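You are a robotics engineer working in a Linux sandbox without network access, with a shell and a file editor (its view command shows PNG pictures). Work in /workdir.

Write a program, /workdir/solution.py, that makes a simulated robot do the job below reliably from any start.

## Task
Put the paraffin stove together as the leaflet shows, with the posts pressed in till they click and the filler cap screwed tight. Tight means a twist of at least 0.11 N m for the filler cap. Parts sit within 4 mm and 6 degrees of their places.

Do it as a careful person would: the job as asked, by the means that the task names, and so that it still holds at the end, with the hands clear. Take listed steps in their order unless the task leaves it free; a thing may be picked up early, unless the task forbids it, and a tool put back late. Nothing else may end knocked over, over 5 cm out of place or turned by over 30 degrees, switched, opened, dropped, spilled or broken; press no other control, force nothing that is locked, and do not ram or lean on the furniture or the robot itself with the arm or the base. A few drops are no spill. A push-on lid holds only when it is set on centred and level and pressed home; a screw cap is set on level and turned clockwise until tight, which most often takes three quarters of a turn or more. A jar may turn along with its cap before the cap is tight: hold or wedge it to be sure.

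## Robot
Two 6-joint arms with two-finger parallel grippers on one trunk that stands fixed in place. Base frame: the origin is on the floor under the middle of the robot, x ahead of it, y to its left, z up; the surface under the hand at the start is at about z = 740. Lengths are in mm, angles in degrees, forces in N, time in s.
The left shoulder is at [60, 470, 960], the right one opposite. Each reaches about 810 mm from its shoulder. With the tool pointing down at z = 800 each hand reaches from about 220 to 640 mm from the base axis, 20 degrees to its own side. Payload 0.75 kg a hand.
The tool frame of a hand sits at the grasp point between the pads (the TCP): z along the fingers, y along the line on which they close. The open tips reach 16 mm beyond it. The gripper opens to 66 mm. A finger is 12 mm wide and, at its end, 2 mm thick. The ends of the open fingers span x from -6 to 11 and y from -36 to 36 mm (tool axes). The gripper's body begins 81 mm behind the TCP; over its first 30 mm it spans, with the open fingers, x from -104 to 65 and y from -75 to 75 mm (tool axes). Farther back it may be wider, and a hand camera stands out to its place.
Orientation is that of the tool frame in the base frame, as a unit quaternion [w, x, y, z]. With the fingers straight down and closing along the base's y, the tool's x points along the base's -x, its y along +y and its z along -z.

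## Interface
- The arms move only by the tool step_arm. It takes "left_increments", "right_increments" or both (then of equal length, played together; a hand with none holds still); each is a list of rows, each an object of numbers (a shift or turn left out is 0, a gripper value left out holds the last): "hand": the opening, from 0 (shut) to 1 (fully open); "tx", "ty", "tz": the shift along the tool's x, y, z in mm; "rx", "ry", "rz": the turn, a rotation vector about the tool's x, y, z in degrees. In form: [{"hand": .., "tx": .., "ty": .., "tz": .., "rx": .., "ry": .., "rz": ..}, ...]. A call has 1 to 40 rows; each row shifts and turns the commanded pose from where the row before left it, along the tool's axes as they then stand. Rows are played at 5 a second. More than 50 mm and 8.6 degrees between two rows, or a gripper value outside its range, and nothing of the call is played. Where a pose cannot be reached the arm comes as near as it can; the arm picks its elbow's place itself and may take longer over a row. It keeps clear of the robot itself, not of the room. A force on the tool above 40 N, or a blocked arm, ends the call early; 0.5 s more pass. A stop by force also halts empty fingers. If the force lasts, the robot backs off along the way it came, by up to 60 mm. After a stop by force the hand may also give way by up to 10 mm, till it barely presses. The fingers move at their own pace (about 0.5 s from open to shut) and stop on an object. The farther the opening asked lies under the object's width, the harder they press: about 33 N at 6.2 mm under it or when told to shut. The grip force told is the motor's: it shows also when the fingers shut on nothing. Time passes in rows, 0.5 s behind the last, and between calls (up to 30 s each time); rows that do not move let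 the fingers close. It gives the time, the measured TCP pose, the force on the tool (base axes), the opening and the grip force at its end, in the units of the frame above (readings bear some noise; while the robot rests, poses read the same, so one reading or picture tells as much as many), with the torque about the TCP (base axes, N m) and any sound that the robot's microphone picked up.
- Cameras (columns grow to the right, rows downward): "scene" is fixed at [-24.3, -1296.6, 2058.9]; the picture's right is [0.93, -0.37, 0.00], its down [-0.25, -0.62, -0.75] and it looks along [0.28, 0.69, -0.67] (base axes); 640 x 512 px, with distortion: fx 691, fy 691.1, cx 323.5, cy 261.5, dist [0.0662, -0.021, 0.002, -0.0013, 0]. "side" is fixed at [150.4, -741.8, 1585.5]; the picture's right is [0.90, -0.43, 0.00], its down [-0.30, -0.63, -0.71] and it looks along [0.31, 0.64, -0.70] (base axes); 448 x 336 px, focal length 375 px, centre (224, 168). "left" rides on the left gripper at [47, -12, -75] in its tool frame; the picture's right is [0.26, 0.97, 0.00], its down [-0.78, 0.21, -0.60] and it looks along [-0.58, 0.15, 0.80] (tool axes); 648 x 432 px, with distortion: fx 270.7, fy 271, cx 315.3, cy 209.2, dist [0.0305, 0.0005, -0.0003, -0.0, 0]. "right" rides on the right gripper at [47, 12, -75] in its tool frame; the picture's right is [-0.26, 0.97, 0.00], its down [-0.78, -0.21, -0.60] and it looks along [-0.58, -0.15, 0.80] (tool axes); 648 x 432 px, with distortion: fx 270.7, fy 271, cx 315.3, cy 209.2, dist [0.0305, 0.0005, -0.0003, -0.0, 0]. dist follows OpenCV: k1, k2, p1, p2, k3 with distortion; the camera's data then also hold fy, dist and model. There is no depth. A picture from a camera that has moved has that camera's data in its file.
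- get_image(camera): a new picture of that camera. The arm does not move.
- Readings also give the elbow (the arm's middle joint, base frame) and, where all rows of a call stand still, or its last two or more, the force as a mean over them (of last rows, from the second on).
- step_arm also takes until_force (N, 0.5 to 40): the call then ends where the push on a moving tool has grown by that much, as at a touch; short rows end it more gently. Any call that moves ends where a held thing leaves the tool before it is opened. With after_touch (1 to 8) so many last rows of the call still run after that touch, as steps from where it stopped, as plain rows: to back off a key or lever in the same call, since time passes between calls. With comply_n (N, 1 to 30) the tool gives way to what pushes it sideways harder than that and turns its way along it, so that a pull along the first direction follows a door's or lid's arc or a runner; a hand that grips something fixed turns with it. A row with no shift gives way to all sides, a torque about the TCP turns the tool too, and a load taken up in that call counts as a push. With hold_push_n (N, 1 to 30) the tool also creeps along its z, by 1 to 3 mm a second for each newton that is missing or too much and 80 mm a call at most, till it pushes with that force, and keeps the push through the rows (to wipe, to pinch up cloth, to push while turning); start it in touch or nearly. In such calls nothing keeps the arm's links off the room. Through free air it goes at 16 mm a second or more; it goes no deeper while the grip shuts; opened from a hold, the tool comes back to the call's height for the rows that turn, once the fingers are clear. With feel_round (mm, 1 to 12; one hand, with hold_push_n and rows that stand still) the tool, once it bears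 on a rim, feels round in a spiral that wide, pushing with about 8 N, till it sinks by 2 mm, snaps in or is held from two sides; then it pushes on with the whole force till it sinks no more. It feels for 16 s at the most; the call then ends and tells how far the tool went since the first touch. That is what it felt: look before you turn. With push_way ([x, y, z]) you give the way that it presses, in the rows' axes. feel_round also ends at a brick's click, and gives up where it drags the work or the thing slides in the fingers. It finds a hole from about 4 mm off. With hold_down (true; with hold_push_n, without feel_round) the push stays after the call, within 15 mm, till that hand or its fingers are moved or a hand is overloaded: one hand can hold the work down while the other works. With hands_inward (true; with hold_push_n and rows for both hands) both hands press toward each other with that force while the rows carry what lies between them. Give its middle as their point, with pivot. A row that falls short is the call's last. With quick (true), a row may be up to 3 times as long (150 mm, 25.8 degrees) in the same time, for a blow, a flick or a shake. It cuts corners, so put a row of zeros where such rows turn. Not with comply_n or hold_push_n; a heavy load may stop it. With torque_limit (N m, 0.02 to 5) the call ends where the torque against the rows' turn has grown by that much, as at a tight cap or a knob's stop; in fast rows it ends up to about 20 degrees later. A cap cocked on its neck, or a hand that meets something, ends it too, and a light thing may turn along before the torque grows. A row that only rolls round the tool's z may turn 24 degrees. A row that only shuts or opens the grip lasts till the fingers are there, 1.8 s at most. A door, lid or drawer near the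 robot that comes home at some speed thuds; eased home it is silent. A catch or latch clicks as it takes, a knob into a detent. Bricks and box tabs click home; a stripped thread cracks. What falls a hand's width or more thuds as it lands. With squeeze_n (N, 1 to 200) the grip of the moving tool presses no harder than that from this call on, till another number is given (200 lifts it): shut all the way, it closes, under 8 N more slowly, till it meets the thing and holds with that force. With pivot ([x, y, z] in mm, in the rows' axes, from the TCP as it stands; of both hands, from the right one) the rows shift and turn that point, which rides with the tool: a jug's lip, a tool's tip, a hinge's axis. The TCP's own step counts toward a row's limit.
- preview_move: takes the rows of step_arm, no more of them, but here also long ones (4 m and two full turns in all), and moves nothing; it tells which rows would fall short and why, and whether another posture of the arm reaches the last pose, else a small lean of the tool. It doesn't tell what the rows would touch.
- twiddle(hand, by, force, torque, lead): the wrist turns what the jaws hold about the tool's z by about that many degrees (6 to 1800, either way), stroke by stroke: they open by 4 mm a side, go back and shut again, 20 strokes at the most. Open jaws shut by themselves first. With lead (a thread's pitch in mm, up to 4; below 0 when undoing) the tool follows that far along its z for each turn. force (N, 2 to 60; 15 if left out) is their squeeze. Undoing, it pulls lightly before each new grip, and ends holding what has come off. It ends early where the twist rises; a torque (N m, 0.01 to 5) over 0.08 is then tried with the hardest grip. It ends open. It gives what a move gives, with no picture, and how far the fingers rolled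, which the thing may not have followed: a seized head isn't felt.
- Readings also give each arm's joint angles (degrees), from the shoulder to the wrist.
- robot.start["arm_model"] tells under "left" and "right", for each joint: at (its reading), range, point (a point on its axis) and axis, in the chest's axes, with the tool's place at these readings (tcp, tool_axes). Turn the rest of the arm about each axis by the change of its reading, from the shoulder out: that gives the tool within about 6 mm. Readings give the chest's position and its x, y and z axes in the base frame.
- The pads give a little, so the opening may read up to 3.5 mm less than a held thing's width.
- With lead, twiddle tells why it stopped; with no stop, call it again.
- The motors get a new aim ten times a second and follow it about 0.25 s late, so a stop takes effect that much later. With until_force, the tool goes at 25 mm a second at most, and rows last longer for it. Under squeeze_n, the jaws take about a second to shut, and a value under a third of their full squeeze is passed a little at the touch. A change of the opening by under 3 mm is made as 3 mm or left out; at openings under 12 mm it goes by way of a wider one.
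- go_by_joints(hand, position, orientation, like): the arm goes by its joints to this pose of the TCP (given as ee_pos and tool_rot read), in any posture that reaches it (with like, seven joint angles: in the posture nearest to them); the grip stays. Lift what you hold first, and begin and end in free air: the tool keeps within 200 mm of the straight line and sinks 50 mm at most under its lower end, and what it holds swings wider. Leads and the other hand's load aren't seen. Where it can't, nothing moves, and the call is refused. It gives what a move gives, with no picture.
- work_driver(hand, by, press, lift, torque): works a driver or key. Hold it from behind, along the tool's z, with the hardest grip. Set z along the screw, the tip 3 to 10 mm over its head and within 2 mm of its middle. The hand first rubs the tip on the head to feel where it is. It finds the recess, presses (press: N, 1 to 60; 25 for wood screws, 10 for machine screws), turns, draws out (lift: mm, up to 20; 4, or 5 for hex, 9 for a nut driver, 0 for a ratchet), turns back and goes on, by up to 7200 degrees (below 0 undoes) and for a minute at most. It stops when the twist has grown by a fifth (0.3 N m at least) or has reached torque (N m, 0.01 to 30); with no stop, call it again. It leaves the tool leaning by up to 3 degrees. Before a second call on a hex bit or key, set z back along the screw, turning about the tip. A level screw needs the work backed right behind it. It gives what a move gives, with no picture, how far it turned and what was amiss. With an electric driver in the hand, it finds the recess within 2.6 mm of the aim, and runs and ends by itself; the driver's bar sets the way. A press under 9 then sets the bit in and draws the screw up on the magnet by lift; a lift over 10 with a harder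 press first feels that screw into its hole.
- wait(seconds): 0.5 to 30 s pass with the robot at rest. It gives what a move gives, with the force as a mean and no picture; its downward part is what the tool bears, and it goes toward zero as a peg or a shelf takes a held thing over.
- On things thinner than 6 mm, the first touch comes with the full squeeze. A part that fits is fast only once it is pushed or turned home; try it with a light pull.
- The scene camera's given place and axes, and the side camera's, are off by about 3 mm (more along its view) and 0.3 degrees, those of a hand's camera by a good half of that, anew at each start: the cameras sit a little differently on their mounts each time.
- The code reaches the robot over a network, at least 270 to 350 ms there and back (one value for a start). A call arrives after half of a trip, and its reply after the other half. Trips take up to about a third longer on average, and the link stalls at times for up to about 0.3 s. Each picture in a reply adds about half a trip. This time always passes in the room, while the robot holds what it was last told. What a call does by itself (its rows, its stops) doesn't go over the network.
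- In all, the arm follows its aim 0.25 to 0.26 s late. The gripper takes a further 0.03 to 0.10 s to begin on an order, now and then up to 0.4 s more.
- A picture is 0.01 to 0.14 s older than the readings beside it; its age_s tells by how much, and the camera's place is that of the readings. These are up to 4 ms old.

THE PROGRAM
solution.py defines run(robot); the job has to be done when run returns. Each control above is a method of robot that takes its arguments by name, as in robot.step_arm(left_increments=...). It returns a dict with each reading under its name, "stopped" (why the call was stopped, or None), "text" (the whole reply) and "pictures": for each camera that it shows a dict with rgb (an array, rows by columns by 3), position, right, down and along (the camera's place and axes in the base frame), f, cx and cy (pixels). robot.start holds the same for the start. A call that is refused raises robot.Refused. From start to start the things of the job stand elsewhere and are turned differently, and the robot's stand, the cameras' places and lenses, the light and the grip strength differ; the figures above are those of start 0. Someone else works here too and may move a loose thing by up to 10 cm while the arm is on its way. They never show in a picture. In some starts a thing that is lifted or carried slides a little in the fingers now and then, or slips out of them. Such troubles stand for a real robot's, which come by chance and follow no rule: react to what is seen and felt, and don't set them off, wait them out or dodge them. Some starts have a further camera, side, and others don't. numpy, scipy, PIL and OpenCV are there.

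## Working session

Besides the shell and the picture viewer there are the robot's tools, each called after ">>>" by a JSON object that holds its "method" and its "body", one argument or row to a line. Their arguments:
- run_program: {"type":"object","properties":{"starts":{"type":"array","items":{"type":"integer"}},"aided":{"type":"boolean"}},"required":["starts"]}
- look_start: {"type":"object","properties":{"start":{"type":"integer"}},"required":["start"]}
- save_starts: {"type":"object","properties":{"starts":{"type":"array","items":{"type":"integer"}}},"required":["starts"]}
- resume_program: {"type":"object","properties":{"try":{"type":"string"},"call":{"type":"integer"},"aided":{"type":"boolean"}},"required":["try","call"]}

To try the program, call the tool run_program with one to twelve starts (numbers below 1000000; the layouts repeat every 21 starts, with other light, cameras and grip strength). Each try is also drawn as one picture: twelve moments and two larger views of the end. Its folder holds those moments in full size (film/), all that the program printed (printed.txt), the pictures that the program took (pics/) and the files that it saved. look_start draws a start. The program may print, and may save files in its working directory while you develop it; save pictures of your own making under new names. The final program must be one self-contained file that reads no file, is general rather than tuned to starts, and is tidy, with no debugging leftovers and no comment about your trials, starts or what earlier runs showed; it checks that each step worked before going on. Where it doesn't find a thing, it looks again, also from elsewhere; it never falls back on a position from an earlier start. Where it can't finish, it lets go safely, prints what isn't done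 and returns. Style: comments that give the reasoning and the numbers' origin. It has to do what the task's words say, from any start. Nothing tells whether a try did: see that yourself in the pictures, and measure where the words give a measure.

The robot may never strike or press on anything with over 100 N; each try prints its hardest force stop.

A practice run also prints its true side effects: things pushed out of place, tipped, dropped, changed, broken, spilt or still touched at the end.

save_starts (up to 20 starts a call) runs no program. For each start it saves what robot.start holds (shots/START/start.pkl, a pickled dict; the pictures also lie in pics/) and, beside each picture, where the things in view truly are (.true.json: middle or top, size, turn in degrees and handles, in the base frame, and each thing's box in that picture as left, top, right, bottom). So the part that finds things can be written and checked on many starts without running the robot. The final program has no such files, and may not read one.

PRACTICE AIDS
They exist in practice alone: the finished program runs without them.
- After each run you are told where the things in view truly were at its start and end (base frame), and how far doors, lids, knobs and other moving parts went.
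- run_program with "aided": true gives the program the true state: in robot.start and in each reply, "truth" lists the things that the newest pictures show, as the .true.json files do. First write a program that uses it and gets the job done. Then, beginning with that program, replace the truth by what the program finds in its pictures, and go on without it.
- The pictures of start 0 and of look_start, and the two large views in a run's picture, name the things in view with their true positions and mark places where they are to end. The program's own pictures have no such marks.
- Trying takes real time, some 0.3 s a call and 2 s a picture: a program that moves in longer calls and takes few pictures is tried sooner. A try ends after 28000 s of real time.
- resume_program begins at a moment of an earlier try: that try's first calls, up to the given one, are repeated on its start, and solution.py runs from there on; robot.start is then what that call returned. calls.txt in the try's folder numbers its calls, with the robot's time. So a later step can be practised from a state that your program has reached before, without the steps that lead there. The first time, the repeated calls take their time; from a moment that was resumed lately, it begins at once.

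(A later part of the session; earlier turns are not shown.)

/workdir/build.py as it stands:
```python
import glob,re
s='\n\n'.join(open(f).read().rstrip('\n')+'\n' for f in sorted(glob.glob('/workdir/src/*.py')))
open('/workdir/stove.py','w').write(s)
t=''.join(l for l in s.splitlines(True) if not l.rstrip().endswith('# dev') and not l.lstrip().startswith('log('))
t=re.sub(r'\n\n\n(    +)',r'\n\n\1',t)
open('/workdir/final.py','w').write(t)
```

```bash
cd /workdir && sed -n 1,330p src/g_hands.py
```

```text
# ---------------------------------------------------------------- finding, planning, taking and setting down

log = print  # dev
# The hand comes in from so far behind a grip, and opens by so much to let go.
BACK, RELEASE = 55.0, 10.0
# How far (sigmas) a thing may sit off the planned grip or slide in it, and may move as it is let go.
HELD = np.array([2.0, 0.7, 2.0, 1.5, 3.0, 1.5])
SLID = np.array([6, 0.8, 6, 4, 8, 3])
DROPPED = np.array([5, 5, 8, 4, 4, 4])
# The least merit of a plan, which is about the room (mm) that it leaves; the hand's shape is drawn generously.
FEASIBLE = -10.0


class Part(NamedTuple):
    """How to handle a part. Heights are those of its foot over its seat."""
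    grips: list      # tool poses in the part's frame
    opening: float   # of the fingers on the way in
    width: float     # between the shut fingers
    squeeze: float
    hover: float     # high enough to come in from the side
    entry: float     # where it begins to be guided
    play: float      # how far off it may be there
    watch: float     # from how far the other hand looks on; 0 if it need not
    stop: float = -3.0
    push: float = 0.0
    fallen: list = ()    # other ways (changes to these fields) to hold it when it lies on its side
    deep: bool = False   # the fingers feel their way down, to get all the hold that there is
    tips: bool = False   # it tips in the grip before a snag can be felt
    loose: bool = False  # its seat does not centre it
    waits: bool = False  # if it has fallen over, it is left for later


def either_way_up(grips):
    return [grip @ turn('z', roll) for grip in grips for roll in (0, 180)]


def tip_grips(radius, height, leans=(36, 44, 52, 60)):
    """For a rod on the table: the fingers' lowest corners touch the table beside it."""
    return either_way_up(pointing((radius, 0, height), 0, lean) @ shift(6 * np.sign(90 - lean), 0, -16.5) for lean in leans)


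class Hands(Bench):
    """Handles things."""

    # -- keeping clear

    def clearance(self, arm, pose, opening=None, ignore=(), load=True):
        """How far the hand at this pose, with what it holds, keeps from all else (up to 40 mm)."""
        fingers = apply(pose, finger_points(arm.opening if opening is None else opening))
        rest = apply(pose, arm.body)
        if arm.held and load:
            # What is held by its edge may sag by 9 degrees.
            held = apply(pose @ arm.held.relative(), arm.held.shape.points())
            held[:, 2] -= 0.15 * norm(held[:, :2] - pose[:2, 3], axis=1)
            rest = np.vstack([rest, held])
        points = np.vstack([fingers, rest])
        least = min(40.0, (rest if self.table in ignore else points)[:, 2].min() - self.table.pose()[2, 3])
        # The robot's own platform ends at x = 190 and z = 835; on it each arm has a round foot.
        least = min(least, np.maximum(points[:, 0] - 190, points[:, 2] - 835).min() - 5,
                    norm(points[:, :2] - arm.base[:2, 3], axis=1).min() - 110)
        for thing in self.known([arm.held]):
            local = apply(inv(thing.pose()), rest if thing in ignore else points)
            near = (norm(local[:, :2], axis=1) < thing.shape.radius + least) & (local[:, 2] < thing.shape.top + least)
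            if near.any():
                least = min(least, thing.shape.gap(local[near]).min())
        if self.other(arm) in ignore:
            return least
        # The other hand's points lie farther apart, hence the allowance.
        return min(least, self.other(arm).outside().query(points, distance_upper_bound=70)[0].min() - 20)

    def room(self, thing, points):
        """How far these points keep from all other things on the table."""
        return min((other.shape.gap(apply(inv(other.pose()), points)).min()
                    for other in self.known([thing]) if other.parent is self.table), default=np.inf)

    def raised(self, arm, pose, height):
        """The pose lifted to this height, and drawn in as far as the arm's reach asks."""
        pose = shift(z=height - pose[2, 3]) @ pose
        back = shift(*polar(-10, arm.heading(pose[:3, 3])))
        for _ in range(15):
            q = arm.solve(pose)
            if q[2] < 22 or q[4] > 115:
                pose = back @ pose
        return pose

    def free_way(self, arm, goal, opening, margin):
        """Poses that lead to the goal, straight or else over everything. The way has to keep the margin,
        except near its ends, where there may be less room."""
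        start = arm.pose()
        ends = [(pose[:3, 3], self.clearance(arm, pose, opening)) for pose in (start, goal)]

        def is_clear(q):
            pose = arm.pose(q=q)
            need = min([margin] + [room - 3 + margin * norm(pose[:3, 3] - place) / 80 for place, room in ends])
            # The wrist's joints end at 126 and 175 degrees.
            return q[4] < 124 and abs(q[5]) < 170 and self.clearance(arm, pose, opening) >= need

        bridges = [(self.raised(arm, start, height), self.raised(arm, goal, height))
                   for height in np.arange(max(start[2, 3], goal[2, 3]), 1200, 30)]
        ways = [[goal]] + [[up, over, goal] for up, over in bridges]
        # A hand that leans inward cannot rise far before it turns.
        ways += [[shift(z=90) @ start, over, goal] for _, over in bridges]
        # The tool's shortest turn may be one that the wrist cannot make; halving the joints' turns avoids it.
        ways += [[up, arm.pose(q=(arm.solve(up) + arm.solve(over)) / 2), over, goal] for up, over in bridges]
        return next((way for way in ways if all(map(is_clear, arm.route(way, 25)))), None)

    def go_home(self, arm, first=True):
        """A hand that holds something keeps it level."""
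        home = self.home(arm)
        if arm.held:
            swing = arm.heading(home[:3, 3]) - arm.heading(arm.pose()[:3, 3])
            home[:3, :3] = (turn('z', swing) @ arm.pose())[:3, :3]
        self.travel(arm, home, None if arm.held else OPEN, first)

    def travel(self, arm, goal, width=None, first=True):
        """Go to a pose. If there is no way, the other hand makes room."""
        if not arm.anchored:
            arm.jump(arm.pose())
        opening = max(arm.opening, width or 0)
        way = self.free_way(arm, goal, opening, 20)
        if not way and first:
            log('making room for', arm.name)
            self.go_home(self.other(arm), first=False)
            way = self.free_way(arm, goal, opening, 20)
        way = way or self.free_way(arm, goal, opening, 6)
        if not way:
            raise Trouble(f'the {arm.name} hand has no free way')
        arm.move(*way, width=width)

    def ease(self, arm, poses, opening, ignore=()):
        """How well the arm can work at the first pose, coming by the others: the room round the hand,
        less a little for a stretched elbow, a straight wrist and rolled joints."""
        if not all(arm.can_reach(pose) for pose in poses):
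            return -np.inf
        q = arm.solve(poses[0])
        strain = 0.12 * max(0, 65 - q[2]) + 0.2 * max(0, 28 - q[4]) + 0.04 * abs(q[3]) + 0.02 * abs(q[5])
        return min(12, *(self.clearance(arm, pose, opening, ignore, load=False) for pose in poses)) - strain

    def best_beside(self, arm, options, opening, taken, ignore=()):
        """Of several (cost, pose), the best pose that keeps away from the points that the other hand takes."""
        taken, hand = cKDTree(taken), np.vstack([arm.body, finger_points(opening)])

        def merit(option):
            cost, pose = option
            room = taken.query(apply(pose, hand))[0].min() - 50
            return min(self.ease(arm, [pose], opening, (self.other(arm), *ignore)), room) - cost

        return max(options, key=merit)[1]

    def hidden(self, eye, points):
        """The share of these points that the stove hides from an eye."""
        distance = norm(points - eye, axis=1)
        rays = (points - eye) / distance[:, None]
        depths = [thing.shape.cast(apply(inv(thing.pose()), eye), rays @ thing.pose()[:3, :3])[0]
                  for thing in self.known() if thing is self.tank or (thing.parent is self.tank and thing.shape.radius > 40)]
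        return np.mean(np.min(depths, axis=0) < distance)

    def watch(self, arm, thing, part, seat, put):
        """Put a hand where its camera has a good view of the other hand setting a part down."""
        # The tank has to stay in the picture too.
        target = np.minimum(apply(seat.pose(), (0, 0, part.entry + 20)), (np.inf, np.inf, TABLE_HEIGHT + 145))
        busy = np.vstack([apply(put, np.vstack([self.other(arm).body, finger_points(part.opening)])),
                          apply(seat.pose(), thing.shape.points())])
        taken = np.vstack([busy + (0, 0, z) for z in np.linspace(max(part.stop, 0), part.hover + 20, 4)])
        options = [(0.03 * more + 0.02 * abs(swing), self.viewpoint(arm, target, arm.heading(target) + swing, lean, part.watch + more, row=20))
                   for more in (0, 30, 60, 100) for lean in (50, 42, 34, 26) for swing in (0, -12, 12, -24, 24, -36, 36)]
        here = arm.pose()
        seen = apply(inv(here), target) - arm.mount[:3, 3]
        if norm(seen) < part.watch + 100 and seen @ turn('y', -20)[:3, 2] > 0.95 * norm(seen):
            options.append((0.03 * (norm(seen) - part.watch) - 4, here))
        wanted = apply(shift(z=part.hover) @ seat.pose(), lattice((-12, -12, 0), (12, 12, thing.shape.top), 40))
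        options = [(cost + 12 * self.hidden(apply(pose, arm.mount[:3, 3]), wanted), pose) for cost, pose in options if arm.can_reach(pose)]
        # What did not work out is looked at from somewhere else.
        options = [(cost + 4 * self.attempt * self.random.random(), pose) for cost, pose in options]
        pose = self.best_beside(arm, options, OPEN, taken)
        if pose is not here:
            self.travel(arm, pose, width=OPEN)

    # -- finding

    def spots(self, views, thing, around, reach, rest=UPRIGHT):
        """Guesses from searching the table in these pictures."""
        guesses, nudge = [], FALLEN if thing.origin else STANDING
        for view in views:
            # The camera's own place is uncertain too.
            pose = self.spot(view, thing, around, reach, rest, np.maximum(0.8 * nudge, (0, 0, 1.5, 0.4, 0.4, 0)))
            if pose is not None:
                seat = self.on_table(view.pose() @ self.turned(view, thing, pose) @ inv(rest))
                guesses.append(Guess(seat, nudge, rest))
        return guesses

    def overview(self, arm, place, swing=0, height=0):
        target = np.r_[place[:2], TABLE_HEIGHT + height]
        poses = (self.viewpoint(arm, target, arm.heading(target) + swing, lean, 370, row=24) for lean in range(0, 50, 5))
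        pose = next((pose for pose in poses if arm.can_reach(pose) and self.clearance(arm, pose, OPEN, [self.other(arm)]) > 20), None)
        if pose is None:
            return []
        self.travel(arm, pose, width=OPEN)
        return [self.photo(arm)]

    def survey(self, arm, things):
        """Find the things on one arm's side of the table, the large ones first."""
        views = [view for x, y in ((340, 90), (370, 320), (600, 400), (600, 220))
                 for view in self.overview(arm, (x, y * arm.side))]
        for thing in sorted(things, key=lambda thing: -thing.shape.radius):
            self.weigh(views, thing, self.spots(views, thing, (480, 250 * arm.side), 420), 2 * PROOF)

    def clear_hands(self):
        """Lift the hands straight up, and take them aside."""
        for arm in (self.left, self.right):
            if not arm.anchored:
                arm.jump(arm.pose())
            if arm.pose()[2, 3] < 1000:
                arm.move(self.raised(arm, arm.pose(), 1010), speed=24)
        for arm in (self.left, self.right):
            self.go_home(arm)

    def find(self, thing, seat=None):
        """Search for a lost thing from several sides: where it was last, then over the whole table. A part
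        may have fallen back, into its seat, straight down on anything, or over."""
        self.clear_hands()
        places = [(x, y) for x in (360, 580) for y in (-380, -190, 0, 190, 380)]
        is_rod = thing.shape.is_rod
        guesses = [Guess(known, DROPPED / (3 if is_rod else 1)) for known in (thing.origin, seat) if known and known.parent.is_known()]
        if thing.parent:
            last = thing.pose()
            places = [last[:2, 3]] + sorted(places, key=lambda place: norm(place - last[:2, 3]))
            heights = [] if is_rod else np.arange(0, last[2, 3] - TABLE_HEIGHT + 5, 18)
            guesses += [Guess(self.on_table(last, height), FALLEN) for height in heights]
        for place in places:
            arm = self.left if place[1] > 0 else self.right
            arm = self.other(arm) if arm.held else arm
            # As long as the stove is lost, the hand keeps above it.
            views = [view for swing in (25, 0, -25) for view in self.overview(arm, place, swing, 90 * self.tank.lost)]
            if thing.origin and not self.tank.lost:
                self.sight(views, self.tank, NUDGED)
            if not is_rod:
                guesses += self.spots(views, thing, place, 220)
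                if thing.origin and thing.shape.top > thing.shape.radius:
                    guesses += self.spots(views, thing, place, 220, thing.shape.lying())
            if views and (self.weigh(views, thing, guesses, (7 if is_rod else 4) * PROOF) or (is_rod and self.spot_rod(views, thing, place))):
                return
            guesses = []
        raise Trouble(f'the {thing.name} was not found')

    def lose(self, thing):
        thing.put(self.table, inv(self.table.pose()) @ thing.pose(), np.zeros(6))
        thing.lost = True

    def confirm(self, views, thing, nudge):
        if not self.sight(views, thing, nudge):
            self.lose(thing)
            raise Trouble(f'the {thing.name} is not where it should be')

    # -- taking and setting down

    def best_hold(self, arm, base, angles, grip, opening, back, thing):
        """Of a grip turned by these angles about a thing's axis, the ease and tool pose of the best."""
        poses, ignore = [base @ turn('z', angle) @ grip for angle in angles], [thing, self.table, self.other(arm)]
        return max(((self.ease(arm, [pose, shift(z=40) @ pose, pose @ shift(z=-back)], opening, ignore), pose) for pose in poses),
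                   key=lambda entry: entry[0])

    def best_put(self, arm, thing, part, seat, grip):
        rise = shift(z=max(part.stop, 0))
        ease, pose = self.best_hold(arm, rise @ seat.pose(), thing.like_turns(), grip, min(part.width + RELEASE, OPEN), 0, thing)
        return ease, inv(rise) @ pose

    def plan(self, arm, thing, part, seat):
        """The way to hold that suits both ends best: its merit, the arm, the way, and the tool's poses for
        taking and setting down."""
        ways, angles, ends = [part], thing.like_turns(), [thing.local]
        if thing.lies():
            ways, angles = [part._replace(**changes) for changes in part.fallen], [0]
            if not thing.shape.is_rod:
                # A tube rolls till it meets something, which the hand has to lean away from. It may be
                # stood up on either end.
                angles = [0, -12, 12, -24, 24]
                ends.append(thing.local @ shift(z=thing.shape.top) @ turn('x', 180))
        for arm in (arm, self.other(arm)):
            options = []
            for way, grip in ((way, grip) for way in ways for grip in way.grips):
                second, put = self.best_put(arm, thing, way, seat, grip)
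                for thing.local in ends:
                    first, take = self.best_hold(arm, thing.pose(), angles, grip, way.opening, BACK, thing)
                    options.append((min(first, second) + 0.2 * (first + second), way, take, put, thing.local))
            # What did not work out is tried with another grip.
            merit, way, take, put, thing.local = max(options, default=(-np.inf, part, None, None, thing.local),
                                                     key=lambda option: option[0] + self.attempt * self.random.random())
            log('plan', thing.name, arm.name, round(merit, 1), *(() if take is None else (180 - tilt(take).round(), arm.solve(take).round(), arm.solve(put).round())))
            if merit > FEASIBLE:
                break
        return merit, arm, way, take, put

    def lay_out(self, arm, thing, part):
        """A fallen rod can only be stood up by a hand that comes from its tip. So take it crosswise, wherever
        the hand gets at it, and lay it where both ends can be come at."""
        def ease(base, grips):
            return max(self.best_hold(arm, base, [0], grip, part.opening, BACK, thing)[0] for grip in grips)

        length, lying = thing.shape.top, thing.shape.lying()
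        # The hold is best at its middle, and with both fingers equally low.
        takes = [(ease(thing.pose(), [turn('z', angle) @ grip]) - 0.3 * abs(angle) - 0.15 * abs(aside), turn('z', angle) @ grip)
                 for aside in (0, -20, 20, -40, 40) for angle in (0, -12, 12, -24, 24)
                 for grip in tip_grips(thing.shape.radius, length / 2 + aside, range(45, 140, 15))]
        takes = sorted(takes, key=lambda take: -take[0] - self.attempt * self.random.random())[:12]
        places = [(x, y * arm.side) for x in range(300, 620, 40) for y in range(160, 540, 40)]
        beds = [Seat(self.table, shift(*place) @ turn('z', arm.heading(place) + yaw)) for place in places for yaw in (-105, -75, 75, 105)]
        # It may be held off its middle, and roll a little when it is let go.
        beds = [bed for bed in beds if self.room(thing, apply(bed.pose() @ lying, lattice((0, 0, -25), (0, 0, length + 25), 30))) > 20]
        beds = [(min(ease(bed.pose() @ turn('z', yaw) @ lying, part.fallen[0]['grips']) for yaw in (0, 180)), bed) for bed in beds]
        options = [(min(first, second, ease(bed.pose() @ lying, [grip])) + 0.2 * first, grip, bed)
                   for second, bed in sorted(beds, key=lambda bed: -bed[0])[:40] for first, grip in takes]
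        merit, grip, bed = max(options, default=(-np.inf, None, None), key=lambda option: option[0])
        log('lay out', round(merit, 1), len(options), *(() if grip is None else (to_six(grip), arm.solve(thing.pose() @ grip).round(), bed.pose()[:3, 3], bed.pose()[:3, 0], arm.solve(bed.pose() @ lying @ grip).round())))
        if merit < FEASIBLE:
            self.lose(thing)
            raise Trouble(f'the fingers cannot get at the {thing.name}')
        self.approach(arm, thing, part, grip)
        self.take(arm, thing, part, grip)
        thing.origin = Seat(self.table, bed.frame @ lying)
        self.put_back(arm)
        self.tell_ends(arm, thing, bed)

    def tell_ends(self, arm, thing, bed):
        """Look at a rod that lies flat from close above. Its long edges fit anywhere along it and either way
        round, so all of these poses are tried for the few edges at its ends."""
        middle, lying, views = bed.pose()[:3, 3], thing.shape.lying(), []
        for swing in (-20, 0, 20):
            self.travel(arm, self.viewpoint(arm, middle, arm.heading(middle) + swing, 10, 210), width=OPEN)
            views.append(self.photo(arm))
```

```bash
cd /workdir && sed -n 331,660p src/g_hands.py
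```

```text
        if not self.weigh(views, thing, [Guess(bed, STANDING, lying)], 2 * PROOF):
            self.lose(thing)
            raise Trouble(f'the {thing.name} has rolled away')
        frames = [thing.relative() @ inv(lying) @ shift(along) @ turn('z', yaw) for along in np.arange(-60, 60, 1.5) for yaw in (0, 180)]
        eyes = [inv(view.pose()) @ self.table.pose() for view in views]
        frame = max(frames, key=lambda frame: sum(agreement(view, thing.shape, eye @ frame @ lying, 1.5) for view, eye in zip(views, eyes)))
        thing.put(self.table, frame, STANDING / 10, lying)
        log('  laid', apply(thing.pose(), thing.shape.middle), thing.pose()[:3, 2])

    def approach(self, arm, thing, part, grip):
        """Look at a thing from just behind the grip."""
        self.travel(arm, thing.pose() @ grip @ shift(z=-BACK), width=part.opening)
        views = [self.photo(arm)]
        if thing.shape.is_rod and thing.lies():
            # Its edges may be too faint against its shadow.
            self.sight(views, thing, STANDING / 5)
        elif thing.parent is self.table:
            self.confirm(views, thing, FALLEN / 2 if thing.lies() else NUDGED)
        elif self.sight(views, thing.parent, NUDGED):
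            self.confirm(views, thing, DROPPED / 3)
        elif not self.sight(views, thing, DROPPED / 3):
            # The fingers may hide what it stands on, but if it does not show either, both have been moved.
            self.lose(thing.parent)
            raise Trouble(f'the {thing.parent.name} is not where it should be')

    def take(self, arm, thing, part, grip):
        """Close in on a thing, and lift it if the fingers find its width."""
        pose = thing.pose() @ grip
        if part.deep or (thing.shape.is_rod and thing.lies()):
            arm.move(shift(z=12) @ pose, speed=20)
            arm.settle(shift(z=12) @ pose, 1.5)
            # There may be nothing under a rod that leans on something.
            self.touch(arm, pose[:3, 3], beyond=30 if part.deep else 7)
            # Fingers that shut fast while they bear on something dig in.
            arm.relax()
            arm.grip(0, squeeze_n=7)
        else:
            arm.move(pose, speed=24)
            arm.settle(pose, 2.5)
        arm.grip(0, squeeze_n=part.squeeze)
        log('grasp', to_six(inv(pose) @ arm.pose())[:3], 'opening', arm.opening, self.scores(2))
        if not max(part.width - 4.5, 0.5) < arm.opening < part.width + 3:
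            arm.relax(part.opening)
            arm.move(pose @ shift(z=-BACK))
            if self.attempt % 2 or thing.lies():
                self.lose(thing)
            raise Trouble(f'the fingers missed the {thing.name}')
        # The fingers centre the thing between them and line it up with their faces.
        local = inv(arm.pose()) @ thing.pose()
        thing.put(arm, np.eye(4), HELD, inv(to_pose(to_six(local @ grip) * (0, 1, 0, 1, 0, 1))) @ local)
        arm.held, arm.part, arm.least_opening = thing, part, max(arm.opening - 4.5, 0.3 * arm.opening)
        arm.move(shift(z=50) @ arm.pose(), speed=14)
        if part.tips:
            # How it hangs has to be known before it is carried over anything.
            self.sight([self.photo(arm)], thing, SLID)
            log('hangs', self.belief.x[thing.index], self.scores(2))

    def aim(self, arm, seat, height, near):
        """The tool pose that brings what it holds so high over a seat, turned most like a given pose."""
        thing = arm.held
        yaw = bearing((inv(seat.pose()) @ near @ thing.relative())[:, 0])
        yaw -= wrap(yaw, thing.period) if thing.period else 0
        return seat.pose() @ turn('z', yaw) @ shift(z=height) @ inv(thing.relative())

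    def offset(self, thing, seat):
        return (inv(seat.pose()) @ thing.pose())[:3, 3]

    def look(self, arm, part):
        """Pictures of the work, in which the tank has to be where it was."""
        views = [self.photo(eye) for eye in ([self.other(arm), arm] if part.watch else [arm])]
        self.confirm(views, self.tank, NUDGED / 2)
        return views

    def measure(self, arm, part):
        """Find how the held thing sits in the fingers. At worst it has swung far round between them."""
        views, thing = self.look(arm, part), arm.held
        swings = [Guess(Seat(arm, turn('y', angle)), SLID, thing.relative()) for angle in range(-48, 49, 12) if angle]
        seen = self.sight(views, thing, SLID) or self.weigh(views, thing, swings, 3 * PROOF)
        log('held', arm.held.name, self.belief.x[arm.held.index], self.scores(4), to_six(self.tank.pose())[[0, 1, 5]])
        if not seen:
            raise Trouble(f'the {arm.held.name} does not show in the fingers')

    def lower(self, arm, part, seat):
        """Lower the held thing in steps, centred while it is above the entry, till it is down to the
        stop or meets resistance. Gives how high it is then."""
        thing, waits = arm.held, 0
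        trace = []  # dev
        arm.move(self.aim(arm, seat, part.entry + 16, arm.pose()), speed=10)
        arm.sink(4)
        free_force = arm.force[2]
        for step in range(40):
            x, y, z = self.offset(thing, seat)
            trace.append(f'{x:.1f},{y:.1f},{z - part.entry:.1f}' + (f'/{arm.force[2] - free_force:.0f}' if arm.force[2] - free_force > 2 else ''))  # dev
            if z > part.entry + 2:
                free_force += 0.5 * np.clip(arm.force[2] - free_force, -2, 1)
            if z < part.stop + 1.5 or arm.force[2] - free_force > 4.5:
                break
            down = 3 if z > part.entry - 4 else np.clip(z - max(part.stop, 3), 3, 20)
            if np.hypot(x, y) > part.play and part.entry < z < part.entry + 8 and waits < 6:
                down, waits = 0.7, waits + 1
            aside = seat.pose()[:2, :2] @ (x, y) * (-0.7 if z > part.entry - 1 else -0.4)
            if part.tips and not part.loose and 2.5 < z < part.entry - 2.5:
                # Circling lets it slip off a rim or a spigot's flat tip.
                down, aside = 2, aside + polar(1.5, 100 * step)[:2]
            trace[-1] += f'y{wrap(bearing((inv(seat.pose()) @ thing.pose())[:, 0]), thing.period):.1f}' if thing.period else ''  # dev
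            arm.sink(down, arm.sideways(thing.pose()[:3, 3], aside))
        log('  lower', ' '.join(trace), 'z', round(z, 1), 'tilt', tilt(thing.pose()).round(1), arm.force)
        return z

    def touch(self, arm, point, beyond=30):
        """Sink toward a point, and so far past it, till the fingers meet something. Gives the force read before."""
        arm.sink(4)
        free_force = arm.force[2]
        for _ in range(22):
            tcp = arm.pose()[:3, 3]
            if arm.force[2] - free_force > 3.5 or tcp[2] < point[2] - beyond:
                break
            arm.sink(np.clip(tcp[2] - point[2], 2, 4), arm.sideways(tcp, 0.6 * (point - tcp)[:2]))
        return free_force

    def bear_down(self, arm, point, force, done=lambda: False):
        """Press down by degrees, up to this reading, keeping the TCP over a point."""
        for _ in range(20):
            if done() or arm.force[2] > force:
                return
            tcp = arm.pose()[:3, 3]
            log('   press', tcp - point, tilt(arm.pose()).round(1), arm.force, arm.heard.split())
            arm.press(4, tcp, arm.sideways(tcp, 0.5 * (point - tcp)[:2]))

    def set_down(self, arm, part, seat, put):
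        self.travel(arm, self.aim(arm, seat, part.hover, put))
        if part.watch:
            self.watch(self.other(arm), arm.held, part, seat, put)
        self.measure(arm, part)
        if part.hover > part.entry + 40:
            arm.move(self.aim(arm, seat, part.hover, put))
            arm.move(self.aim(arm, seat, 36, put), speed=12)
            self.measure(arm, part)
        arm.heard = ''
        is_in = self.lower(arm, part, seat) < max(part.stop, 0) + (9 if part.push else 4)
        if part.tips:
            self.measure(arm, part)
            # It will drop home once its highest side is well past the entry.
            rise = arm.held.shape.radius * np.sin(np.radians(tilt(inv(seat.pose()) @ arm.held.pose())))
            is_in = self.offset(arm.held, seat)[2] + rise < part.entry - 3.5
            log('  highest side', self.offset(arm.held, seat), round(rise, 1))
        if part.push:
            if is_in:
                self.bear_down(arm, self.aim(arm, seat, 0, put)[:3, 3], part.push, arm.has_clicked)
            log('pressed', arm.force, self.offset(arm.held, seat), arm.heard.split())
            is_in = arm.held.clicked = arm.has_clicked()
        if not is_in:
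            arm.move(self.aim(arm, seat, part.hover, put), speed=12)
            raise Trouble(f'the {arm.held.name} did not go in')

    def settle_in(self, thing, seat):
        yaw = bearing((inv(seat.pose()) @ thing.pose())[:, 0])
        thing.put(seat.parent, seat.frame @ turn('z', yaw), (0.7, 0.7, 1, 0.5, 0.5, 1))

    def let_go(self, arm, seat):
        """Open and withdraw upward. What was let go above its seat is expected to slide down."""
        thing, arm.held = arm.held, None
        self.settle_in(thing, seat)
        arm.relax(max(arm.opening, arm.part.width) + RELEASE)
        arm.move(shift(z=45) @ arm.pose(), speed=16)

    def put_back(self, arm):
        """Set what a hand holds down where it came from, by feel."""
        pose = arm.held.origin.pose() @ inv(arm.held.relative())
        self.travel(arm, shift(z=40) @ pose)
        self.touch(arm, pose[:3, 3])
        self.let_go(arm, arm.held.origin)

    def empty_hands(self):
        for arm in (self.left, self.right):
            if arm.held:
                self.put_back(arm)

    # -- a tank that has been pushed away

    def overreach(self, pose):
        """How far the neck, the far socket or the burner of a tank at this pose lie beyond the span
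        from the shoulder at which the elbow of the arm that works on them is all but straight."""
        return max(norm((apply(pose, point) - arm.base[:3, 3])[:2]) - span for arm, point, span in
                   ((self.left, NECK, 596), (self.left, SOCKETS[0], 735), (self.right, np.zeros(3), 702)))

    def draw_tank(self):
        """Slide the tank by one of its sockets, the shortest free way back into reach."""
        self.empty_hands()
        tank, outline = self.tank.pose(), [polar(TANK.radius + 15, angle) for angle in range(0, 360, 10)]
        steps = (step for step in sorted(lattice((-100, -100, 0), (100, 100, 0), 5), key=norm)
                 if self.overreach(shift(*step) @ tank) < -12 and self.room(self.tank, apply(shift(*step) @ tank, outline)) > 0)
        step, options = next(steps, None), []
        if step is None:
            return
        for arm, socket in ((arm, socket) for arm in (self.left, self.right) for socket in SOCKETS):
            spot = apply(tank, (*socket[:2], 62))
            # Drawn by a socket that leads the way, it hardly turns.
            lead = (spot - tank[:3, 3]) @ step / norm(step) / 20
            poses = (pointing(spot, arm.heading(spot) + swing, lean) @ shift(z=-13) for swing in (0, -20, 20) for lean in (20, 30, 40))
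            options += [(self.ease(arm, [pose, pose @ shift(z=-BACK)], 32, [self.other(arm)]) + lead, arm, inv(tank) @ pose)
                        for pose in poses if arm.can_reach(shift(*step) @ pose)]
        merit, arm, grip = max(options, default=(-np.inf, None, None), key=lambda option: option[0])
        log('draw tank', step, merit, arm and arm.name, grip[:3, 3], tilt(grip).round())
        if merit < -8:
            return
        self.travel(arm, tank @ grip @ shift(z=-BACK), width=32)
        self.confirm([self.photo(arm)], self.tank, NUDGED)
        self.lose(self.tank)
        arm.move(self.tank.pose() @ grip, speed=20)
        arm.settle(self.tank.pose() @ grip, 2.5)
        arm.grip(0, squeeze_n=25)
        log('  socket', arm.opening)
        # A socket is 18 mm wide.
        if 13 < arm.opening < 21:
            arm.move(shift(*step) @ arm.pose(), speed=8)
        log('  drawn', arm.force)
        arm.relax(32)
        arm.move(arm.pose() @ shift(z=-BACK), speed=20)
        self.find(self.tank)

    def fetch_tank(self):
        if self.tank.lost:
            self.find(self.tank)
        for _ in range(3):
            log('overreach', self.overreach(self.tank.pose()), to_six(self.tank.pose()))
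            if self.overreach(self.tank.pose()) > 0:
                self.draw_tank()

    # -- one part from start to end

    def is_seated(self, thing, seat):
        """The task allows 4 mm and 6 degrees; measuring takes about a quarter of that."""
        pose = inv(seat.pose()) @ thing.pose()
        return norm(pose[:3, 3]) < 3 and tilt(pose) < 4.5 and not (thing.period and abs(wrap(bearing(pose[:, 0]), thing.period)) > 4.5)

    def verify(self, arm, thing, part, seat):
        self.confirm(self.look(arm, part), thing, DROPPED)
        log('check', thing.name, to_six(inv(seat.pose()) @ thing.pose()), self.scores(4))
        if not self.is_seated(thing, seat):
            raise Trouble(f'the {thing.name} is not seated')

    def pick_up(self, arm, thing, part, seat):
        """Gives the arm that now holds the thing and the tool's pose for setting it down, or no arm if a
        close look shows that it is in its seat after all."""
        if thing.parent is not seat.parent and not thing.origin:
            thing.origin = Seat(thing.parent, thing.relative())
        if thing.shape.is_rod and thing.lies():
            self.lay_out(arm, thing, part)
        merit, arm, part, take, put = self.plan(arm, thing, part, seat)
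        if not merit > FEASIBLE:
            self.lose(thing)
            raise Trouble(f'there is no way to handle the {thing.name}')
        grip = inv(thing.pose()) @ take
        if part.watch:
            self.watch(self.other(arm), thing, part, seat, put)
        self.approach(arm, thing, part, grip)
        if self.is_seated(thing, seat) and not part.push:
            self.settle_in(thing, seat)
            return None, put
        self.take(arm, thing, part, grip)
        return arm, put

    def fit(self, arm, thing, part, seat):
        """Bring a part to its seat, from wherever an earlier attempt has left it."""
        if thing.clicked and thing.parent is seat.parent:
            return
        if self.tank.lost:
            self.fetch_tank()
        if thing.parent in self.things and thing.parent.lost:
            self.find(thing.parent)
        if thing.lost:
            self.find(thing, seat)
        if part.waits and thing.parent is self.table and thing.lies():
            return
        # What tips in the grip slides a little at each snag, and needs a fresh grip in the end.
        if thing.parent in (self.left, self.right) and thing.parent.part.tips and self.attempt % 4 == 3:
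            self.put_back(thing.parent)
        if thing.parent in (self.left, self.right):
            arm = thing.parent
            put = self.best_put(arm, thing, arm.part, seat, inv(thing.relative()))[1]
        else:
            arm, put = self.pick_up(arm, thing, part, seat)
        if arm:
            self.set_down(arm, arm.part, seat, put)
            self.let_go(arm, seat)
            if not part.push:
                self.verify(arm, thing, part, seat)
            elif not thing.clicked:
                raise Trouble(f'the {thing.name} needs a better hold to be pressed home')

    def recover(self):
        """After a stop: see what is still in the hands, and lift them clear."""
        for arm in (self.left, self.right):
            if not arm.anchored:
                arm.read(self.robot.wait(seconds=1))
                if arm.held and arm.opening < arm.least_opening:
                    self.lose(arm.held)
                    arm.held = None
                arm.jump(arm.pose())
                if not arm.held and arm.opening > 2:
                    arm.grip(arm.opening + RELEASE)
                arm.move(self.raised(arm, arm.pose(), arm.pose()[2, 3] + 30), speed=14)

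    def persist(self, action, *arguments, attempts=8):
        for self.attempt in range(attempts):
            try:
                if self.attempt:
                    self.recover()
                return action(*arguments)
            except Trouble as trouble:
                if self.attempt + 1 == attempts:
                    raise
                print(f'Trying again, as {trouble}.')

    def finish(self):
        """Leave nothing in the hands, and the hands clear."""
        self.empty_hands()
        self.clear_hands()
```

```bash
cd /workdir && cat src/h_steps.py; cat rep.sh drop.sh
```

```text
# ---------------------------------------------------------------- the job

def leaning(place, leans):
    return [pointing(place, 0, lean) for lean in leans]


def rod_grips(height, leans):
    """The pads lie mostly ahead of the TCP; a rod that crosses behind it is squeezed out backward."""
    return [grip @ shift(z=-5) for grip in leaning((0, 0, height), leans)]


def wall_grips(radius, leans=(20, 26, 32, 38)):
    """One finger inside a tube and one outside, 15 mm deep, leaning along the wall."""
    return [grip for side in (-1, 1) for grip in leaning((0, side * radius, 82), leans)]


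def fallen_wall_grips(radius):
    return either_way_up(wall_grips(radius, (30, 38, 46, 54)))


def rim_grips():
    """Pinch the rim, leaning in against the plate's sag, with one of its holes right under the camera."""
    return [turn('z', 60 + side * angle) @ pointing((-114.3, 0, 2), 0, 6, 90 * side) @ shift(z=-16)
            for angle in (14, 19) for side in (-1, 1)]


def prong_grips():
    """Take a prong end to end: the ring then hangs under the line between the pads, and cannot swing."""
    return [turn('z', 45) @ pointing((-62.5, 0, 29), 90 * side, lean) for lean in (30, 36, 42, 48) for side in (-1, 1)]


CAP_PART = Part(leaning((0, 0, 20), (0, 8, 16)), opening=50, width=32.8, squeeze=15, hover=22, entry=6, play=0.8, watch=0)
WICK_PART = Part(rod_grips(96, (32, 38, 44, 50, 56)), opening=24, width=8, squeeze=20,
                 hover=112, entry=95, play=0.9, watch=220, stop=34, fallen=[dict(grips=tip_grips(4, 88))])
NARROW_PART = Part(leaning((0, 0, 70), (26, 32, 38, 44)), opening=OPEN, width=57, squeeze=20,
                   hover=48, entry=6, play=1.5, watch=230,
                   fallen=[dict(grips=either_way_up(grip @ shift(z=-5) for grip in leaning((0, 0, 72), (38, 46, 54, 62)))),
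                           dict(grips=fallen_wall_grips(28), opening=22, width=4.5, squeeze=30, tips=True)])
WIDE_PART = Part(wall_grips(47), opening=22, width=2.5, squeeze=30, hover=100, entry=9, play=1.0, watch=230,
                 fallen=[dict(grips=fallen_wall_grips(47))], tips=True)
JACKET_PART = WIDE_PART._replace(grips=wall_grips(65), entry=7, play=1.2, fallen=[dict(grips=fallen_wall_grips(65))])
SPREADER_PART = Part(leaning((-4, 0, 28.5), (28, 34, 40)), opening=34, width=14, squeeze=20,
                     hover=24, entry=6, play=1.2, watch=230)
POST_PART = Part(rod_grips(115, (26, 32, 38, 44, 50, 56)), opening=26, width=10, squeeze=40,
                 hover=40, entry=18, play=0.8, watch=230, stop=-8, push=30, fallen=[dict(grips=tip_grips(5, 108), stop=4, push=0)])
PLATE_PART = Part(rim_grips(), opening=15, width=3, squeeze=200,
                  hover=60, entry=14, play=1.2, watch=310, stop=4, deep=True, tips=True)
SUPPORT_PART = Part(prong_grips(), opening=OPEN, width=59, squeeze=200,
                    hover=40, entry=11, play=1.0, watch=280, stop=4, tips=True, loose=True)
CAP_OPENING = CAP_PART.width + RELEASE
POST_FOOT = 55.5


class Assembly(Hands):

    def __init__(self, robot):
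        super().__init__(robot)
        self.cap, self.plate = self.new('filler cap', CAP), self.new('drip plate', PLATE, 120)
        self.wicks = self.new('wick rack', rack_shape(WICK_RACK, wick_pieces, WICK_HOLES), 180)
        self.posts = self.new('post rack', rack_shape(POST_RACK, post_pieces, POST_HOLES), 180)
        self.narrow, self.wide = self.new('narrow sleeve', NARROW), self.new('wide sleeve', WIDE)
        self.jacket, self.spreader = self.new('heat jacket', JACKET), self.new('flame spreader', SPREADER)
        self.support = self.new('pot support', SUPPORT, 90)

    def scores(self, count):  # dev
        return [round(float(x['score']), 2) for x in self.robot.fits[-count:]]  # dev

    def look_round(self):
        self.persist(self.calibrate, attempts=3)
        self.survey(self.right, [self.narrow, self.wide, self.jacket, self.spreader, self.support])
        self.go_home(self.right)
        self.survey(self.left, [self.cap, self.wicks, self.posts, self.plate])
        self.persist(self.fetch_tank, attempts=3)

    def place(self, arm, thing, part, x=0.0, y=0.0, z=0.0):
        self.persist(self.fit, arm, thing, part, Seat(self.tank, shift(x, y, z)))
        if thing.name in ('heat jacket', 'post', 'drip plate') and thing.parent is self.tank:
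            self.tank.marks.append(thing)

    def hold_tank(self, arm, work):
        """Press the shut fingers on the tank's shoulder, across from the neck, so that it cannot turn."""
        spots = (apply(self.tank.pose(), polar(100, angle * arm.side, 55)) for angle in (40, 55, 70, 85))
        options = [(0, pointing(spot, arm.heading(spot) + swing, lean) @ shift(z=-16.5))
                   for spot in spots for swing in (-30, -15, 0, 15, 30) for lean in (20, 30, 40)]
        hand = np.vstack([self.other(arm).body, finger_points(CAP_OPENING)])
        taken = np.vstack([apply(shift(z=z) @ work @ turn('z', roll), hand) for z in (0, 50) for roll in (-20, 20)])
        pose = self.best_beside(arm, options, 0, taken, [self.tank])
        self.travel(arm, shift(z=18) @ pose, width=0)
        start = arm.pose()[2, 3]  # dev
        free_force = self.touch(arm, pose[:3, 3])
        self.bear_down(arm, arm.pose()[:3, 3], free_force + 14)
        log('hold tank', arm.q.round(), start - arm.pose()[2, 3], arm.force)
        if arm.force[2] < free_force + 10:
            raise Trouble('the tank could not be held')

    def tighten_cap(self):
        """Turn in strokes of 40 degrees, which is all the room that the burner leaves the fingers. Their
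        squeeze limits the twist: they slip at 0.17 to 0.3 N m, before the thread or the tank gives."""
        arm, holder, seat = self.left, self.right, Seat(self.tank, shift(*NECK[:2], 57.3))
        grip = pointing((0, 0, 23), 0, 0, -20)
        if self.tank.lost:
            self.fetch_tank()
        if not arm.can_reach(seat.pose() @ grip, bend=12):
            self.lose(self.tank)
            raise Trouble('the filler cap is out of reach')
        self.travel(arm, shift(z=40) @ seat.pose() @ grip, width=CAP_OPENING)
        self.look(arm, CAP_PART)
        self.hold_tank(holder, seat.pose() @ grip @ turn('z', 20))
        self.look(arm, CAP_PART)
        arm.move(seat.pose() @ grip, speed=14)
        arm.settle(seat.pose() @ grip, 1.5)
        start, stroke, squeeze, twists, tight = arm.command, 40, 12, [], 0
        while tight < 2 and len(twists) < 36:
            drift = arm.pose()[2, 3] - (seat.pose() @ grip)[2, 3]
            if drift > 2:
                start = start + 0.4 * drift * (arm.solve(shift(z=-1) @ arm.pose()) - arm.q)
            arm.send([arm.command, start, start, start + np.eye(6)[5] * stroke], [CAP_OPENING, None, 0], squeeze_n=squeeze)
            twists.append(arm.torque[2])
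            # The wrist's own friction shows in the first, free turns.
            twist = twists[-1] - min(np.median(twists[:7]), 0.05)
            log(len(twists), twists[-1], round(twist, 2), arm.opening, (inv(seat.pose()) @ arm.pose())[:3, 3], holder.force)
            # With a noise of 0.025 N m, one high reading or two fair ones prove the 0.11 N m.
            tight += int(twist > 0.13) + int(twist > 0.17)
            # Fingers that slip far walk off the cap, so the last strokes are short.
            stroke, squeeze = (15, min(squeeze + 2, 18)) if twist > 0.07 else (40, squeeze)
        arm.relax(CAP_OPENING)
        arm.move(shift(z=45) @ arm.pose(), speed=16)
        holder.move(shift(z=40) @ holder.pose(), speed=16)
        if tight < 2:
            raise Trouble('the filler cap did not get tight')
        self.cap.put(self.tank, seat.frame, (0.5, 0.5, 3, 0.5, 0.5, 0))
        self.verify(arm, self.cap, CAP_PART, seat)

    def screw_on_cap(self):
        self.place(self.left, self.cap, CAP_PART, *NECK[:2], 64)
        self.persist(self.tighten_cap, attempts=3)

    def put_in_rods(self, name, part, rack, pieces, holes, seats):
        """Empty a rack, from the rod nearest to the left arm on. One that has fallen over is taken up last,
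        as the others would be in the hand's way."""
        holes, fallen = list(holes), []
        for seat in seats:
            if rack.lost:
                self.find(rack)
            holes.sort(key=lambda hole: norm(apply(rack.pose(), hole) - self.left.base[:3, 3]))
            rod = self.new(name, Shape(pieces()))
            rod.put(rack, shift(*holes.pop(0)), (0.3, 0.3, 0.3, 0.7, 0.7, 0))
            rack.shape = rack_shape(rack.shape.boxes[0][2], pieces, holes)
            self.place(self.left, rod, part._replace(waits=True), *seat)
            if rod.parent is not self.tank:
                fallen.append((rod, seat))
        for rod, seat in fallen:
            self.place(self.left, rod, part, *seat)

    def put_in_wicks(self):
        self.put_in_rods('wick', WICK_PART, self.wicks, wick_pieces, WICK_HOLES, [(x, y, 6) for x, y, _ in TUBES])

    def put_on_burner(self):
        self.place(self.right, self.narrow, NARROW_PART, z=DECK)
        self.place(self.right, self.wide, WIDE_PART, z=DECK)
        self.place(self.right, self.jacket, JACKET_PART, z=DECK)
        self.place(self.right, self.spreader, SPREADER_PART, z=DECK + 73)

    def press_in_posts(self):
        self.put_in_rods('post', POST_PART, self.posts, post_pieces, POST_HOLES, [(x, y, POST_FOOT) for x, y, _ in SOCKETS])

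    def put_on_plate(self):
        self.place(self.left, self.plate, PLATE_PART, z=POST_FOOT + 122)

    def put_on_support(self):
        self.place(self.right, self.support, SUPPORT_PART, z=POST_FOOT + 125)

    def steps(self):
        return [('finding the parts', self.look_round), ('filler cap', self.screw_on_cap), ('wicks', self.put_in_wicks),
                ('sleeves, jacket and spreader', self.put_on_burner), ('posts', self.press_in_posts),
                ('drip plate', self.put_on_plate), ('pot support', self.put_on_support)]


def run(robot):
    job = Assembly(robot)
    steps = job.steps()
    try:
        while steps:
            steps[0][1]()
            steps.pop(0)
        print('The stove is put together.')
    except Trouble as trouble:
        print(f'Stopped, as {trouble}. Not done: {"; ".join(name for name, _ in steps)}.')
    try:
        job.persist(job.finish, attempts=3)
    except Trouble as trouble:
        print(f'The hands are not clear, as {trouble}.')
#!/bin/bash
# short report of runs
for d in /workdir/runs/$1*; do echo "#### $d"; grep -i 'Trying\|TROUBLE\|Error\|Traceback\|== saved\|^real\|stopped\|thud\|crack\|pop\|Stopped\|not clear\|put together' $(ls $d/dev.txt $d/printed.txt 2>/dev/null | head -1) | grep -v "^stopped" | cut -c1-${2:-150} | awk '/== saved/{printf "%s@%s ",$3,$6; next} {print}'; done
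#!/bin/bash
for d in runs/$1*; do echo "### $d"; sed -n '/DROP/,$p' $d/dev.txt | grep -v '   evidence\|^miss\|   press\|making room\|pictures from\|^held\|^pressed\|snap\|click\|-inf\|== saved\|^check\|^hangs\|highest' | sed 's/  lower .* z /  lower z /' | cut -c1-170 | head -${2:-30}; done
```

```bash
cd /workdir && python3 build.py
```

```text
(no output)
```

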